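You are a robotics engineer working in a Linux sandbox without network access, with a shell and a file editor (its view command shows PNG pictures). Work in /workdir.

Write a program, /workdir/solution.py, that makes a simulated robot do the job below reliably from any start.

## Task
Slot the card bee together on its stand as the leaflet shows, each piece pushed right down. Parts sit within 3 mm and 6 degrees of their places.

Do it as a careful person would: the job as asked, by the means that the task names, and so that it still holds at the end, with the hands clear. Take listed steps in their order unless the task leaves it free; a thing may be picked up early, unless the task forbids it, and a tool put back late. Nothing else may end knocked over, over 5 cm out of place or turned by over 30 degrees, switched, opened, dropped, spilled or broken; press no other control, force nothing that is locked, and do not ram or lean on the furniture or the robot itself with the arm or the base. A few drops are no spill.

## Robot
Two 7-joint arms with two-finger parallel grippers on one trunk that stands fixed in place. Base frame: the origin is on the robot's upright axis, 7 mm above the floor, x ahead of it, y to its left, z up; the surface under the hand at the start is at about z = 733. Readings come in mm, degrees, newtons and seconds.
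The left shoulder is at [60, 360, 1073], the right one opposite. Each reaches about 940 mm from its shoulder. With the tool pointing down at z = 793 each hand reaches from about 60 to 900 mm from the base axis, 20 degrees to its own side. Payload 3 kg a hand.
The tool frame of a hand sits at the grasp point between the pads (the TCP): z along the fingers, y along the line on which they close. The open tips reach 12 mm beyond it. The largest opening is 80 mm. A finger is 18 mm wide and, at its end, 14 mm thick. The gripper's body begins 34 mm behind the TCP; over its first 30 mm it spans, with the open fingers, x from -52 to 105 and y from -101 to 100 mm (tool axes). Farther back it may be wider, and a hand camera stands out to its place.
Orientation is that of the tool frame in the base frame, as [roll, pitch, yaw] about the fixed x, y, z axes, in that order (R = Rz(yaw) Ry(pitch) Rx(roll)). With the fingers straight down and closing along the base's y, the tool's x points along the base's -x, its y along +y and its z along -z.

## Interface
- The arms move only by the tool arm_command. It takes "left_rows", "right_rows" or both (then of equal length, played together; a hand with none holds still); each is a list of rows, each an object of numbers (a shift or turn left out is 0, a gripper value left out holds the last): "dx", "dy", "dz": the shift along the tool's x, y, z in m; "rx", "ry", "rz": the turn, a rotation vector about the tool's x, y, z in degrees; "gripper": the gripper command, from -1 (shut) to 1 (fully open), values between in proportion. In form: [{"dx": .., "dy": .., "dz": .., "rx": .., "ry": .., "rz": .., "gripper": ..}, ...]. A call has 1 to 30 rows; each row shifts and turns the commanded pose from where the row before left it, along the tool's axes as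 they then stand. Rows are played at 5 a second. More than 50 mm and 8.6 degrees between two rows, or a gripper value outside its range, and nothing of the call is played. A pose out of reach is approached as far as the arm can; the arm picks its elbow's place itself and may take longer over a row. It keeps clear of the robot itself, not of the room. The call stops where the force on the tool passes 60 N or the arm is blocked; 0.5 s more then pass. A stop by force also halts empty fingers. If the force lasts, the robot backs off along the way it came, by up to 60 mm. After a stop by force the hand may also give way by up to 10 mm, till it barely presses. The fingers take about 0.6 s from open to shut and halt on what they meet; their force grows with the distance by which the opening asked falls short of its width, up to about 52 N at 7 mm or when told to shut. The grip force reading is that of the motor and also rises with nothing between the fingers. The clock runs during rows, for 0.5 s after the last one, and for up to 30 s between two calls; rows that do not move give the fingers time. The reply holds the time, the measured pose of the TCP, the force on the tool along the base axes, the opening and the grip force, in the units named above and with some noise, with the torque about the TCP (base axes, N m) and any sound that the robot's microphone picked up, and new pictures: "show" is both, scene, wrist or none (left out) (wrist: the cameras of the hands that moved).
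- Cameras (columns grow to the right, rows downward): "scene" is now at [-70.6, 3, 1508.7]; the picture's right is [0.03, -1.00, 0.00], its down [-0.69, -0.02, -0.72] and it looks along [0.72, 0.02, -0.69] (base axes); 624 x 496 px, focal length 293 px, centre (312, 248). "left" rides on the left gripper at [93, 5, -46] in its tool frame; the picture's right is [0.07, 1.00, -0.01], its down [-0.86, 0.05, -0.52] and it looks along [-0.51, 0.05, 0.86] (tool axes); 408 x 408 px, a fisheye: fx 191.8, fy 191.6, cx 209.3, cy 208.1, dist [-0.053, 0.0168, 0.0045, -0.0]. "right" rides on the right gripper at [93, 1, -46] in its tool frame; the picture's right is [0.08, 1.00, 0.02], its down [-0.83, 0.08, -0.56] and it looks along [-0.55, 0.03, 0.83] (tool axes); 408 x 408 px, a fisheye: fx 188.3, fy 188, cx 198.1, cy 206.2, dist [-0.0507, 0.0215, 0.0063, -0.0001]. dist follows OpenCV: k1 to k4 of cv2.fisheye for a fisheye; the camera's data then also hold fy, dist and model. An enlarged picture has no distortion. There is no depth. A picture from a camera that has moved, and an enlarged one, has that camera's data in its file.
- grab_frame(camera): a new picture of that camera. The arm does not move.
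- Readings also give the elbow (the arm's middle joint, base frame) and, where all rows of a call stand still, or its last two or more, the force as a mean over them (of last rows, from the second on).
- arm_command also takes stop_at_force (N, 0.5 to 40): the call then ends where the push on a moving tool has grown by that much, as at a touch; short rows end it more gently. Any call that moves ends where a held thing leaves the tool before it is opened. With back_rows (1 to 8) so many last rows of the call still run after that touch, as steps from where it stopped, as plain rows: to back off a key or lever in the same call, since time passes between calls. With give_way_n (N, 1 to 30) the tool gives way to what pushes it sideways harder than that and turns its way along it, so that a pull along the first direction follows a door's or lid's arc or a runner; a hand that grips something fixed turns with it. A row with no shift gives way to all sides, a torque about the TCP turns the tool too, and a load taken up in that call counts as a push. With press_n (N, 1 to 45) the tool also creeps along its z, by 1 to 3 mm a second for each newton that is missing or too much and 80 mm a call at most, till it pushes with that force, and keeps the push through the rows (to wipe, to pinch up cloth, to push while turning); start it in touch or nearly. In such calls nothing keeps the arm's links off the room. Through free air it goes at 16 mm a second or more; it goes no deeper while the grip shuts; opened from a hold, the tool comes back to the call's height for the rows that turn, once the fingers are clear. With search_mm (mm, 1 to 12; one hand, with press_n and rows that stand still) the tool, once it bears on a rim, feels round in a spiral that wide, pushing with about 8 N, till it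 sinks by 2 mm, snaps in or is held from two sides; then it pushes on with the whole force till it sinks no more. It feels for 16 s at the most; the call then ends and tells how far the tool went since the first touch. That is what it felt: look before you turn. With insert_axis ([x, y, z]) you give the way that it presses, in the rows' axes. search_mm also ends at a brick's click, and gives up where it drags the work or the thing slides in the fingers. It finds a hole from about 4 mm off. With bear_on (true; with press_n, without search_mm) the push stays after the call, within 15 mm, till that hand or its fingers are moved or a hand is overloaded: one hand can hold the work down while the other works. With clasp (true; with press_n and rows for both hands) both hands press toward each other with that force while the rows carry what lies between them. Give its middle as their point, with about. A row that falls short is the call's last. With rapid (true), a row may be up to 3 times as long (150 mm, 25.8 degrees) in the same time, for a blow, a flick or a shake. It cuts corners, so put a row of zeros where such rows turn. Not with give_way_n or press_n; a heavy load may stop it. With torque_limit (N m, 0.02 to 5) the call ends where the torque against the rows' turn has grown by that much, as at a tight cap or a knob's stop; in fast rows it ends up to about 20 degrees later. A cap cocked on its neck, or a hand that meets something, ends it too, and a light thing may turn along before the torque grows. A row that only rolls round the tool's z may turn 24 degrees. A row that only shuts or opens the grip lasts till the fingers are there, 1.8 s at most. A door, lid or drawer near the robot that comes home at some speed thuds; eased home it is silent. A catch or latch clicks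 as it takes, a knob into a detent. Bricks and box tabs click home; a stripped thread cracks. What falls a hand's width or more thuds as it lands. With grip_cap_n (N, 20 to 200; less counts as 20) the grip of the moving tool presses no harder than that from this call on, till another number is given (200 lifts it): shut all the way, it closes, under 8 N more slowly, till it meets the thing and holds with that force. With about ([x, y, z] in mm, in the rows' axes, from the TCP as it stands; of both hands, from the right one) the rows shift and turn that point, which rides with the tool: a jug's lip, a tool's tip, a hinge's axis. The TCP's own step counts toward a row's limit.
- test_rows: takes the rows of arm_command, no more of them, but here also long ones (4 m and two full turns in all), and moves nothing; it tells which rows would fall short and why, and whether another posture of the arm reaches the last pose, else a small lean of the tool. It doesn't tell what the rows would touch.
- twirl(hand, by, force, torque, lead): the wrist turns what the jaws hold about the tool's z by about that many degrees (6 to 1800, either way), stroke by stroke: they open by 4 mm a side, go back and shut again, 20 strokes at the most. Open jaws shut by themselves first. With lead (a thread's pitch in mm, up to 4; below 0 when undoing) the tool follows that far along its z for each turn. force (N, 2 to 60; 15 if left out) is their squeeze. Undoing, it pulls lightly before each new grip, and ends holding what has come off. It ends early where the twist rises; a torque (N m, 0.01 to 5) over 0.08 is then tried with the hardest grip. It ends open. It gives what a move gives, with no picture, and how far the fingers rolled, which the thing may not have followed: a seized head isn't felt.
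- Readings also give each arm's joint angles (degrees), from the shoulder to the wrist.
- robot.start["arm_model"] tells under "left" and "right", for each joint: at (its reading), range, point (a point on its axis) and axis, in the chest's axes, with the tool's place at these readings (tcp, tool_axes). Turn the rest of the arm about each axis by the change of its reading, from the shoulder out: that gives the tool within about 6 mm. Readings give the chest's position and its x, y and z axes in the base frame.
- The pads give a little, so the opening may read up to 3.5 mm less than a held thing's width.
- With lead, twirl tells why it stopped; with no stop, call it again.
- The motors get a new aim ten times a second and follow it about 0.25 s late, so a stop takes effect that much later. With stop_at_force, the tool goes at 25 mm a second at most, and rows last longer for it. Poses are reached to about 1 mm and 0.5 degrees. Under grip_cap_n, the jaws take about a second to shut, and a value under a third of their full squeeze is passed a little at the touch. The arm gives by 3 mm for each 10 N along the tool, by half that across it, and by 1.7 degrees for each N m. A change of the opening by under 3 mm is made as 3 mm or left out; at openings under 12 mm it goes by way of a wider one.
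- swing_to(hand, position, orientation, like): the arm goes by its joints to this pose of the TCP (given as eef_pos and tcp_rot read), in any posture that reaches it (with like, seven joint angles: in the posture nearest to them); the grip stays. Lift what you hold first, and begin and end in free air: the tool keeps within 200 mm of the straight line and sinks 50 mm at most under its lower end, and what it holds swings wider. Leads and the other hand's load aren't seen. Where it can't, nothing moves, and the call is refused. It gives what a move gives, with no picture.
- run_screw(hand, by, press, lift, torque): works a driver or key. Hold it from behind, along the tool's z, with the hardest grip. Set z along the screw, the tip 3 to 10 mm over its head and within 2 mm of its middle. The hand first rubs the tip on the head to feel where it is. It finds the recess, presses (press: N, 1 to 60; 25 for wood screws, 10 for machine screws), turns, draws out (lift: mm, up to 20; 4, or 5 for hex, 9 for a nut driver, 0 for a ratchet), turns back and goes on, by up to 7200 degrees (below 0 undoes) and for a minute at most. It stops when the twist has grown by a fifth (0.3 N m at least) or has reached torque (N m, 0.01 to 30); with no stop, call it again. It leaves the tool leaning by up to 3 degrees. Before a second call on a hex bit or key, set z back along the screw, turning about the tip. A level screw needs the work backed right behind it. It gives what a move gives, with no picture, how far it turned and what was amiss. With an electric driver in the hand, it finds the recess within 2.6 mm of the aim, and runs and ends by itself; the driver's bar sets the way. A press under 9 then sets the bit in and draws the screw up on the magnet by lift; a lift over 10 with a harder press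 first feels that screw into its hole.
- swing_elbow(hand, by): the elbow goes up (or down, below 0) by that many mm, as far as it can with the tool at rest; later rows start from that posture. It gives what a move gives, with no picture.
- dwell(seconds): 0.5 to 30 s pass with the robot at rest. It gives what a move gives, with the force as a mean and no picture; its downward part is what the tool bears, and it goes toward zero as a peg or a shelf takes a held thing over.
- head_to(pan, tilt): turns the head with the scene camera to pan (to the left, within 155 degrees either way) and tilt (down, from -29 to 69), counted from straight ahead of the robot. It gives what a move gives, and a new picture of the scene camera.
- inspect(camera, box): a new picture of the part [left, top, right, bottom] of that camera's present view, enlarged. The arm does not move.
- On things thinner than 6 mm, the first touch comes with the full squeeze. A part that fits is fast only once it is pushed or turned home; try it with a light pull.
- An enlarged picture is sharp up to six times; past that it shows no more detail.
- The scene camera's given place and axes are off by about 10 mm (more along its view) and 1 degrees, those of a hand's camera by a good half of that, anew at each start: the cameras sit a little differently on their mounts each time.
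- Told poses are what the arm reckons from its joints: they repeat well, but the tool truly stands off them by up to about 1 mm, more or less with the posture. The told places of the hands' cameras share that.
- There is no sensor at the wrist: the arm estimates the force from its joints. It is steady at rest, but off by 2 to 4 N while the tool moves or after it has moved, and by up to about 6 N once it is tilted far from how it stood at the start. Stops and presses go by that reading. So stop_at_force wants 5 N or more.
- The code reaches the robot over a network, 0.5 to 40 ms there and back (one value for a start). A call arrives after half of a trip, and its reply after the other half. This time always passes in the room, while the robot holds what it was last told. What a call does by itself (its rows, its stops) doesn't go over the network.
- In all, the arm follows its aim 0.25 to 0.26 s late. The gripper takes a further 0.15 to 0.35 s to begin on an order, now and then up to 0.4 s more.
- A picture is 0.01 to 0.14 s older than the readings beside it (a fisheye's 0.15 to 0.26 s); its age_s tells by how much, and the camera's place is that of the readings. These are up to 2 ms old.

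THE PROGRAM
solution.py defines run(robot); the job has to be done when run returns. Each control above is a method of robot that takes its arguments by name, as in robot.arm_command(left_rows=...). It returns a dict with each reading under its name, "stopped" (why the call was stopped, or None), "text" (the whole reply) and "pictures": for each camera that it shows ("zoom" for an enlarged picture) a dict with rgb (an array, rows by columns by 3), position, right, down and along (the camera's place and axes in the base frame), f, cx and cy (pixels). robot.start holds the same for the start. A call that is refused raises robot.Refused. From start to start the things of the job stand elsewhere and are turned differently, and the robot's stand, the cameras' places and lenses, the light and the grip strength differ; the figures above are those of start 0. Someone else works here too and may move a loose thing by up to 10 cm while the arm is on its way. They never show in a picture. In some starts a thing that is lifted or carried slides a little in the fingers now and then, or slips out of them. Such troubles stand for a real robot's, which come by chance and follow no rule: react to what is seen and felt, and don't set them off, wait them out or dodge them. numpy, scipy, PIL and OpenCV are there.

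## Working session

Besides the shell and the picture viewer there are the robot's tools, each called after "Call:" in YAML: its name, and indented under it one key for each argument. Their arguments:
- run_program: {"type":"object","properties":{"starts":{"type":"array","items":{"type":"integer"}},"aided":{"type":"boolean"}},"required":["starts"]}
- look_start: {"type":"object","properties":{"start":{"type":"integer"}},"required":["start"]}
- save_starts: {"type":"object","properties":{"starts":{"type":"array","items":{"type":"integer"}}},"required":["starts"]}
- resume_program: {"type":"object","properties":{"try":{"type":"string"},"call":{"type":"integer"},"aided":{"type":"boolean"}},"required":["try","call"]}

Start 0 reads:
clock: 0.0
left_eef_pos: [526.5, 226.0, 1004.2]
left_tcp_rot: [-180.0, 0.0, 180.0]
left_ft_force: [0.0, 0.0, 0.0]
left_moment: [0.0, 0.0, 0.0]
left_grip_width: 80.0
left_finger_force: 0.0
left_joint angles: [9.3, -5.8, 6.7, 135.8, 0.9, 49.9, 15.4]
left_elbow: [106.9, 343.1, 1396.2]
right_eef_pos: [537.3, -183.7, 986.3]
right_tcp_rot: [180.0, 0.0, 180.0]
right_ft_force: [0.0, 0.0, 0.0]
right_moment: [0.0, 0.0, 0.0]
right_grip_width: 80.0
right_finger_force: 0.0
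right_joint angles: [16.1, -0.3, 4.1, 132.5, 0.0, 47.9, 20.2]
right_elbow: [135.9, -332.0, 1389.0]
chest position: [0.2, 0.2, 1072.9]
chest axes: [[1.0, 0.0001, 0.0], [-0.0001, 1.0, 0.0], [0.0, 0.0, 1.0]]
head pan, tilt: [1.8, 43.5]
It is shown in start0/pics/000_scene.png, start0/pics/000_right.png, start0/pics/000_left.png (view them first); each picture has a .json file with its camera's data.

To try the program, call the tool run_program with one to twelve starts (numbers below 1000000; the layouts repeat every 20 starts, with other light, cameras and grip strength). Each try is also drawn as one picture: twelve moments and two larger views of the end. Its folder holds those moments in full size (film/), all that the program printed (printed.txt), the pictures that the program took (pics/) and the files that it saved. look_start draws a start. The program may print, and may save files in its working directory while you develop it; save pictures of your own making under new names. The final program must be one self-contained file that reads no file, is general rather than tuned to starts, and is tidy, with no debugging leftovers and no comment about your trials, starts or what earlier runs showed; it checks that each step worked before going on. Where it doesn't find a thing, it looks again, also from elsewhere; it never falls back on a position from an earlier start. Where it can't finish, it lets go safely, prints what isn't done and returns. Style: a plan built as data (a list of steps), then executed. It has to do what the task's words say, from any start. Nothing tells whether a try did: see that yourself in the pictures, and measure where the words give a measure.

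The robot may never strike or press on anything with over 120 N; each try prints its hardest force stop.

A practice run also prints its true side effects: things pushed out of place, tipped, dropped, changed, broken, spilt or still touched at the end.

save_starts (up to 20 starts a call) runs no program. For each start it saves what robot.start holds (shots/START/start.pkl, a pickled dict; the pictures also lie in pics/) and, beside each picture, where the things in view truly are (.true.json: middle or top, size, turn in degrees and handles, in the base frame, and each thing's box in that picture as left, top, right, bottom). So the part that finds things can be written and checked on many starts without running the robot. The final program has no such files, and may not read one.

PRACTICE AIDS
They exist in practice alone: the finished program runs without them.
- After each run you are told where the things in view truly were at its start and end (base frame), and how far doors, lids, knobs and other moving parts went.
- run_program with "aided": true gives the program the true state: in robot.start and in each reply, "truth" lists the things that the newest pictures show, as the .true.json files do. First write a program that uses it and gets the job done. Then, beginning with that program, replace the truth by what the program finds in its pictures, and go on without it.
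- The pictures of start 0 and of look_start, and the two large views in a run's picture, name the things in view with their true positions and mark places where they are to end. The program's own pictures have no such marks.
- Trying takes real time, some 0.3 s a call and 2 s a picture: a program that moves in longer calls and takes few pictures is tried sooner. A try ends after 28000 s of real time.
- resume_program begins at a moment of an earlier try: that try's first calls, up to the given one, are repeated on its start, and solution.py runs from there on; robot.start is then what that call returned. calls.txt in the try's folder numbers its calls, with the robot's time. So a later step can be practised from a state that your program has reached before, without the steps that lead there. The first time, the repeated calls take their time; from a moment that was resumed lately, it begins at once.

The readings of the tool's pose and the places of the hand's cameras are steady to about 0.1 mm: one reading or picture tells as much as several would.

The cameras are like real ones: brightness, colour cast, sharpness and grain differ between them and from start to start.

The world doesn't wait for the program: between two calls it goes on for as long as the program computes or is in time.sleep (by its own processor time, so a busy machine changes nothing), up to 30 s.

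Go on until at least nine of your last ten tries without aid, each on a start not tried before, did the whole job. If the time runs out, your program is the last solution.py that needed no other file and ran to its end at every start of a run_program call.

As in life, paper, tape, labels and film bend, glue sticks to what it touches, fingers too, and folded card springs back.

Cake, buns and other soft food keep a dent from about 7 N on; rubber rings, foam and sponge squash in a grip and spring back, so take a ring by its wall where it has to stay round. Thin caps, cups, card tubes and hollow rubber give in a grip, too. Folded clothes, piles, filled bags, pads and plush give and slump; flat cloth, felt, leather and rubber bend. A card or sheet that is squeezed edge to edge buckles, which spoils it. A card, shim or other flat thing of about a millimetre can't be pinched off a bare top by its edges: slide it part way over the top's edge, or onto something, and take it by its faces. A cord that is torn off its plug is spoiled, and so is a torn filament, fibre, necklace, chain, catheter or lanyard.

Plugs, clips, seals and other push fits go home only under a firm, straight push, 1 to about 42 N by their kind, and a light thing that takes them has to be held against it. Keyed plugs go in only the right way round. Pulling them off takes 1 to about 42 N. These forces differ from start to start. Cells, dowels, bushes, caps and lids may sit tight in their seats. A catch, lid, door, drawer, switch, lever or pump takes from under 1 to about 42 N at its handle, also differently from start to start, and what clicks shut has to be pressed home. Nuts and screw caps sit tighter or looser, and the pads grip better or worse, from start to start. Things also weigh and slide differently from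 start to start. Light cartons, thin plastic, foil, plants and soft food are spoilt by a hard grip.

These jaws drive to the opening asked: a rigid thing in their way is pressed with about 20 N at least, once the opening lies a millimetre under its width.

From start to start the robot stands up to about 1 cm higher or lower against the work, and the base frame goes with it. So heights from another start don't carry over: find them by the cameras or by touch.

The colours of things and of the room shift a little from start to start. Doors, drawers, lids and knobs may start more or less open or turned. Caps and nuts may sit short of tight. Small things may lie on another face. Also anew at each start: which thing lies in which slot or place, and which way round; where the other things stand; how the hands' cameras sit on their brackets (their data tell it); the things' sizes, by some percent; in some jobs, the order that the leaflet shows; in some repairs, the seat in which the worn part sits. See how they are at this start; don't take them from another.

```bash
cd /workdir && ls -laR . | head -50 && cat start0/pics/*.json
```

```text
.:
total 16
drwxr-xr-x  4 agent agent 4096 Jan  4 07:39 .
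drwxr-xr-x 22 root  root  4096 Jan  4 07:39 ..
drwxr-xr-x  2 agent agent 4096 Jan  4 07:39 pics
drwxr-xr-x  3 agent agent 4096 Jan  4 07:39 start0

./pics:
total 8
drwxr-xr-x 2 agent agent 4096 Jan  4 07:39 .
drwxr-xr-x 4 agent agent 4096 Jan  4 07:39 ..

./start0:
total 12
drwxr-xr-x 3 agent agent 4096 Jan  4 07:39 .
drwxr-xr-x 4 agent agent 4096 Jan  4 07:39 ..
drwxr-xr-x 2 agent agent 4096 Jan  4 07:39 pics

./start0/pics:
total 928
drwxr-xr-x 2 agent agent   4096 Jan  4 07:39 .
drwxr-xr-x 3 agent agent   4096 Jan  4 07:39 ..
-rw-r--r-- 1 agent agent    269 Jan  1  1970 000_left.json
-rw-r--r-- 1 agent agent 237025 Jan  1  1970 000_left.png
-rw-r--r-- 1 agent agent    274 Jan  1  1970 000_right.json
-rw-r--r-- 1 agent agent 255134 Jan  1  1970 000_right.png
-rw-r--r-- 1 agent agent    191 Jan  1  1970 000_scene.json
-rw-r--r-- 1 agent agent 430717 Jan  1  1970 000_scene.png
{"position": [433.4, 229.7, 1050.6], "right": [-0.0655, 0.9978, 0.0134], "down": [0.8549, 0.0492, 0.5164], "along": [0.5146, 0.0452, -0.8563], "f": 191.8, "cx": 209.3, "cy": 208.1, "fy": 191.6, "dist": [-0.053, 0.0168, 0.0045, -0.0], "model": "fisheye", "age_s": 0.215}{"position": [444.7, -183.3, 1032.4], "right": [-0.0765, 0.9969, -0.0219], "down": [0.8277, 0.0757, 0.556], "along": [0.5559, 0.0244, -0.8309], "f": 188.3, "cx": 198.1, "cy": 206.2, "fy": 188.0, "dist": [-0.0507, 0.0215, 0.0063, -0.0001], "model": "fisheye", "age_s": 0.213}{"position": [-70.6, 3.0, 1508.7], "right": [0.032, -0.9995, 0.0], "down": [-0.6884, -0.022, -0.725], "along": [0.7246, 0.0232, -0.6887], "f": 292.6, "cx": 312.0, "cy": 248.0, "age_s": 0.038}
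```

View /workdir/start0/pics/000_scene.png

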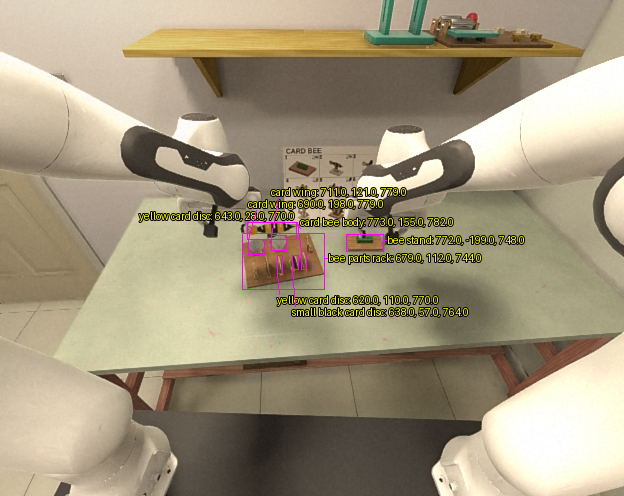

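View /workdir/start0/pics/000_right.png

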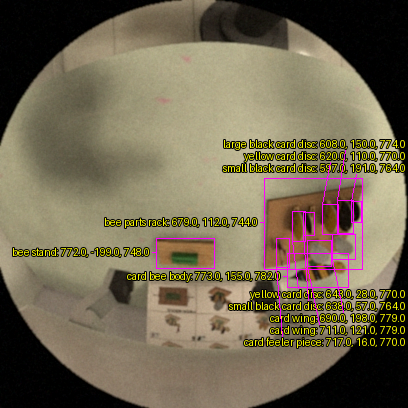

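View /workdir/start0/pics/000_left.png

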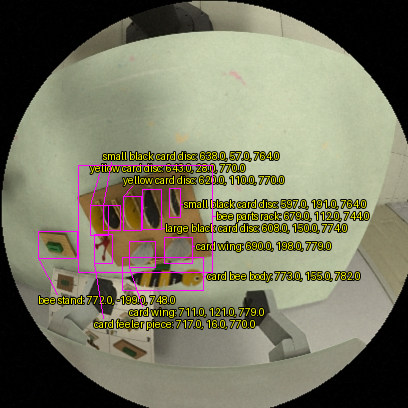

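Call:
save_starts:
  starts: [0,1,2,3,4,5,6,7,8,9,10,11,12,13,14,15,16,17,18,19]

```text
shots/0: start.pkl, pics/000_scene.true.json, pics/000_right.true.json, pics/000_left.true.json
shots/1: start.pkl, pics/000_scene.true.json, pics/000_right.true.json, pics/000_left.true.json
shots/2: start.pkl, pics/000_scene.true.json, pics/000_right.true.json, pics/000_left.true.json
shots/3: start.pkl, pics/000_scene.true.json, pics/000_right.true.json, pics/000_left.true.json
shots/4: start.pkl, pics/000_scene.true.json, pics/000_right.true.json, pics/000_left.true.json
shots/5: start.pkl, pics/000_scene.true.json, pics/000_right.true.json, pics/000_left.true.json
shots/6: start.pkl, pics/000_scene.true.json, pics/000_right.true.json, pics/000_left.true.json
shots/7: start.pkl, pics/000_scene.true.json, pics/000_right.true.json, pics/000_left.true.json
shots/8: start.pkl, pics/000_scene.true.json, pics/000_right.true.json, pics/000_left.true.json
shots/9: start.pkl, pics/000_scene.true.json, pics/000_right.true.json, pics/000_left.true.json
shots/10: start.pkl, pics/000_scene.true.json, pics/000_right.true.json, pics/000_left.true.json
shots/11: start.pkl, pics/000_scene.true.json, pics/000_right.true.json, pics/000_left.true.json
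shots/12: start.pkl, pics/000_scene.true.json, pics/000_right.true.json, pics/000_left.true.json
shots/13: start.pkl, pics/000_scene.true.json, pics/000_right.true.json, pics/000_left.true.json
shots/14: start.pkl, pics/000_scene.true.json, pics/000_right.true.json, pics/000_left.true.json
shots/15: start.pkl, pics/000_scene.true.json, pics/000_right.true.json, pics/000_left.true.json
shots/16: start.pkl, pics/000_scene.true.json, pics/000_right.true.json, pics/000_left.true.json
shots/17: start.pkl, pics/000_scene.true.json, pics/000_right.true.json, pics/000_left.true.json
shots/18: start.pkl, pics/000_scene.true.json, pics/000_right.true.json, pics/000_left.true.json
shots/19: start.pkl, pics/000_scene.true.json, pics/000_right.true.json, pics/000_left.true.json
```

Call:
look_start:
  start: 0

```text
clock: 0.0
left_eef_pos: [526.5, 226.0, 1004.2]
left_tcp_rot: [-180.0, 0.0, 180.0]
left_ft_force: [0.0, 0.0, 0.0]
left_moment: [0.0, 0.0, 0.0]
left_grip_width: 80.0
left_finger_force: 0.0
left_joint angles: [9.3, -5.8, 6.7, 135.8, 0.9, 49.9, 15.4]
left_elbow: [106.9, 343.1, 1396.2]
right_eef_pos: [537.3, -183.7, 986.3]
right_tcp_rot: [180.0, 0.0, 180.0]
right_ft_force: [0.0, 0.0, 0.0]
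right_moment: [0.0, 0.0, 0.0]
right_grip_width: 80.0
right_finger_force: 0.0
right_joint angles: [16.1, -0.3, 4.1, 132.5, 0.0, 47.9, 20.2]
right_elbow: [135.9, -332.0, 1389.0]
chest position: [0.2, 0.2, 1072.9]
chest axes: [[1.0, 0.0001, 0.0], [-0.0001, 1.0, 0.0], [0.0, 0.0, 1.0]]
head pan, tilt: [1.8, 43.5]
pictures: runs/002_start0/pics/000_scene.png, runs/002_start0/pics/000_right.png, runs/002_start0/pics/000_left.png
```

```bash
cd /workdir && cat shots/0/pics/000_right.true.json; echo; cat shots/0/pics/000_scene.true.json; echo; python3 -c "
import pickle
d=pickle.load(open('shots/0/start.pkl','rb'))
for k,v in d.items():
    if k=='pictures':
        for c,p in v.items(): print(c,{a:(b if a!='rgb' else b.shape) for a,b in p.items()})
    else: print(k,v)
"; nproc; free -g; python3 -V; pip list 2>/dev/null
```

```text
{"time_s": 0.0, "things": [{"name": "bee stand", "centre": [772.0, -199.0, 748.0], "size": [132.0, 85.0, 30.0], "yaw": -87.0, "tilt": 0, "foot_top_z": [733.0, 763.0], "box": [156, 238, 214, 268]}, {"name": "card bee body", "centre": [773.0, 155.0, 782.0], "size": [190.0, 3.0, 83.0], "yaw": -80.0, "tilt": 0, "foot_top_z": [741.0, 823.0], "box": [287, 253, 348, 287]}, {"name": "small black card disc", "centre": [597.0, 191.0, 764.0], "size": [3.0, 51.0, 47.0], "yaw": 106.0, "tilt": 0, "foot_top_z": [741.0, 788.0], "box": [351, 201, 361, 222]}, {"name": "yellow card disc", "centre": [620.0, 110.0, 770.0], "size": [3.0, 64.0, 59.0], "yaw": 106.0, "tilt": 0, "foot_top_z": [741.0, 800.0], "box": [322, 204, 338, 234]}, {"name": "large black card disc", "centre": [608.0, 150.0, 774.0], "size": [3.0, 72.0, 66.0], "yaw": 106.0, "tilt": 0, "foot_top_z": [741.0, 807.0], "box": [337, 200, 353, 233]}, {"name": "yellow card disc", "centre": [643.0, 28.0, 770.0], "size":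 [3.0, 64.0, 59.0], "yaw": 106.0, "tilt": 0, "foot_top_z": [741.0, 800.0], "box": [292, 211, 305, 241]}, {"name": "small black card disc", "centre": [638.0, 57.0, 764.0], "size": [3.0, 51.0, 47.0], "yaw": 113.0, "tilt": 0, "foot_top_z": [741.0, 788.0], "box": [303, 212, 314, 235]}, {"name": "card wing", "centre": [690.0, 198.0, 779.0], "size": [54.0, 3.0, 75.0], "yaw": -74.0, "tilt": 0, "foot_top_z": [740.0, 818.0], "box": [332, 234, 355, 259]}, {"name": "card wing", "centre": [711.0, 121.0, 779.0], "size": [54.0, 3.0, 75.0], "yaw": -74.0, "tilt": 0, "foot_top_z": [740.0, 818.0], "box": [307, 240, 331, 266]}, {"name": "card feeler piece", "centre": [717.0, 16.0, 770.0], "size": [3.0, 49.0, 58.0], "yaw": -79.0, "tilt": 0, "foot_top_z": [741.0, 799.0], "box": [276, 238, 289, 267]}, {"name": "bee parts rack", "centre": [679.0, 112.0, 744.0], "size": [264.0, 221.0, 23.0], "yaw": -74.0, "tilt": 0, "foot_top_z": [733.0, 756.0], "box": [264, 178, 362, 269]}]}
{"time_s": 0.0, "things": [{"name": "bee stand", "centre": [772.0, -199.0, 748.0], "size": [132.0, 85.0, 30.0], "yaw": -87.0, "tilt": 0, "foot_top_z": [733.0, 763.0], "box": [346, 234, 383, 251]}, {"name": "card bee body", "centre": [773.0, 155.0, 782.0], "size": [190.0, 3.0, 83.0], "yaw": -80.0, "tilt": 0, "foot_top_z": [741.0, 823.0], "box": [247, 222, 296, 239]}, {"name": "small black card disc", "centre": [597.0, 191.0, 764.0], "size": [3.0, 51.0, 47.0], "yaw": 106.0, "tilt": 0, "foot_top_z": [741.0, 788.0]}, {"name": "yellow card disc", "centre": [620.0, 110.0, 770.0], "size": [3.0, 64.0, 59.0], "yaw": 106.0, "tilt": 0, "foot_top_z": [741.0, 800.0], "box": [277, 255, 282, 273]}, {"name": "large black card disc", "centre": [608.0, 150.0, 774.0], "size": [3.0, 72.0, 66.0], "yaw": 106.0, "tilt": 0, "foot_top_z": [741.0,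 807.0]}, {"name": "yellow card disc", "centre": [643.0, 28.0, 770.0], "size": [3.0, 64.0, 59.0], "yaw": 106.0, "tilt": 0, "foot_top_z": [741.0, 800.0], "box": [301, 251, 306, 269]}, {"name": "small black card disc", "centre": [638.0, 57.0, 764.0], "size": [3.0, 51.0, 47.0], "yaw": 113.0, "tilt": 0, "foot_top_z": [741.0, 788.0], "box": [292, 255, 298, 269]}, {"name": "card wing", "centre": [690.0, 198.0, 779.0], "size": [54.0, 3.0, 75.0], "yaw": -74.0, "tilt": 0, "foot_top_z": [740.0, 818.0], "box": [248, 239, 264, 254]}, {"name": "card wing", "centre": [711.0, 121.0, 779.0], "size": [54.0, 3.0, 75.0], "yaw": -74.0, "tilt": 0, "foot_top_z": [740.0, 818.0], "box": [271, 235, 286, 250]}, {"name": "card feeler piece", "centre": [717.0, 16.0, 770.0], "size": [3.0, 49.0, 58.0], "yaw": -79.0, "tilt": 0, "foot_top_z": [741.0, 799.0]}, {"name": "bee parts rack", "centre": [679.0, 112.0, 744.0], "size": [264.0, 221.0, 23.0], "yaw": -74.0, "tilt": 0, "foot_top_z": [733.0, 756.0], "box": [242, 233, 324, 289]}]}
stopped None
text clock: 0.0
left_eef_pos: [526.5, 226.0, 1004.2]
left_tcp_rot: [-180.0, 0.0, 180.0]
left_ft_force: [0.0, 0.0, 0.0]
left_moment: [0.0, 0.0, 0.0]
left_grip_width: 80.0
left_finger_force: 0.0
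left_joint angles: [9.3, -5.8, 6.7, 135.8, 0.9, 49.9, 15.4]
left_elbow: [106.9, 343.1, 1396.2]
right_eef_pos: [537.3, -183.7, 986.3]
right_tcp_rot: [180.0, 0.0, 180.0]
right_ft_force: [0.0, 0.0, 0.0]
right_moment: [0.0, 0.0, 0.0]
right_grip_width: 80.0
right_finger_force: 0.0
right_joint angles: [16.1, -0.3, 4.1, 132.5, 0.0, 47.9, 20.2]
right_elbow: [135.9, -332.0, 1389.0]
chest position: [0.2, 0.2, 1072.9]
chest axes: [[1.0, 0.0001, 0.0], [-0.0001, 1.0, 0.0], [0.0, 0.0, 1.0]]
head pan, tilt: [1.8, 43.5]
clock 0.0
left_eef_pos [526.5, 226.0, 1004.2]
left_tcp_rot [-180.0, 0.0, 180.0]
left_ft_force [0.0, 0.0, 0.0]
left_moment [0.0, 0.0, 0.0]
left_grip_width 80.0
left_finger_force 0.0
left_joint angles [9.3, -5.8, 6.7, 135.8, 0.9, 49.9, 15.4]
left_elbow [106.9, 343.1, 1396.2]
right_eef_pos [537.3, -183.7, 986.3]
right_tcp_rot [180.0, 0.0, 180.0]
right_ft_force [0.0, 0.0, 0.0]
right_moment [0.0, 0.0, 0.0]
right_grip_width 80.0
right_finger_force 0.0
right_joint angles [16.1, -0.3, 4.1, 132.5, 0.0, 47.9, 20.2]
right_elbow [135.9, -332.0, 1389.0]
chest position [0.2, 0.2, 1072.9]
chest axes [[1.0, 0.0001, 0.0], [-0.0001, 1.0, 0.0], [0.0, 0.0, 1.0]]
head pan, tilt [1.8, 43.5]
scene {'position': array([ -70.6,    3. , 1508.7]), 'right': array([ 0.032 , -0.9995,  0.    ]), 'down': array([-0.6884, -0.022 , -0.725 ]), 'along': array([ 0.7246,  0.0232, -0.6887]), 'f': 292.6, 'cx': 312.0, 'cy': 248.0, 'age_s': 0.038, 'rgb': (496, 624, 3)}
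right {'position': array([ 444.7, -183.3, 1032.4]), 'right': array([-0.0765,  0.9969, -0.0219]), 'down': array([0.8277, 0.0757, 0.556 ]), 'along': array([ 0.5559,  0.0244, -0.8309]), 'f': 188.3, 'cx': 198.1, 'cy': 206.2, 'fy': 188.0, 'dist': array([-0.0507,  0.0215,  0.0063, -0.0001]), 'model': 'fisheye', 'age_s': 0.213, 'rgb': (408, 408, 3)}
left {'position': array([ 433.4,  229.7, 1050.6]), 'right': array([-0.0655,  0.9978,  0.0134]), 'down': array([0.8549, 0.0492, 0.5164]), 'along': array([ 0.5146,  0.0452, -0.8563]), 'f': 191.8, 'cx': 209.3, 'cy': 208.1, 'fy': 191.6, 'dist': array([-0.053 ,  0.0168,  0.0045, -0.    ]), 'model': 'fisheye', 'age_s': 0.215, 'rgb': (408, 408, 3)}
arm_model {'left': {'at': [9.28, -5.78, 6.69, 135.84, 0.88, 49.93, 15.4], 'range': [[-164.0, 164.0], [-99.0, 99.0], [-164.0, 164.0], [6.0, 174.0], [-164.0, 164.0], [-33.0, 179.0], [-209.0, 119.0]], 'point': [[60.0, 360.0, 0.0], [60.0, 360.0, 0.0], [28.6, 365.1, 314.4], [107.5, 342.5, 322.6], [441.6, 249.3, 138.4], [441.6, 249.3, 138.4], [526.4, 226.0, 31.3]], 'axis': [[0.0, 0.0, -1.0], [0.1613, 0.9869, 0.0], [0.0994, -0.0162, -0.9949], [0.2746, 0.9615, 0.0117], [-0.7375, 0.2028, 0.6441], [0.2652, 0.9642, 0.0], [0.0006, -0.0002, 1.0]], 'slides': [False, False, False, False, False, False, False], 'tcp': [526.3, 226.0, -68.7], 'tool_axes': [[-1.0, -0.0004, 0.0006], [-0.0004, 1.0, 0.0002], [-0.0006, 0.0002, -1.0]]}, 'right': {'at': [16.13, -0.35, 4.14, 132.46, 0.03, 47.92, 20.22], 'range': [[-164.0, 164.0], [-99.0, 99.0], [-164.0, 164.0], [6.0, 174.0], [-164.0, 164.0], [-33.0, 179.0], [-209.0, 119.0]], 'point': [[60.0, -360.0, 0.0], [60.0, -360.0, 0.0], [58.2, -360.5, 316.0], [135.6, -332.0, 316.5], [454.7, -214.2, 120.2], [454.7, -214.2, 120.2], [537.2, -183.8, 13.2]], 'axis': [[0.0, 0.0, 1.0], [-0.2778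, 0.9606, 0.0], [-0.0058, -0.0017, 1.0], [-0.3464, 0.9381, -0.0004], [0.696, 0.2567, -0.6706], [-0.346, 0.9382, 0.0], [-0.0004, -0.0002, -1.0]], 'slides': [False, False, False, False, False, False, False], 'tcp': [537.2, -183.8, -86.8], 'tool_axes': [[-1.0, -0.0005, 0.0004], [-0.0005, 1.0, -0.0002], [-0.0004, -0.0002, -1.0]]}}
2
               total        used        free      shared  buff/cache   available
Mem:               3           0           3           0           0           3
Swap:              0           0           0
Python 3.13.15
```

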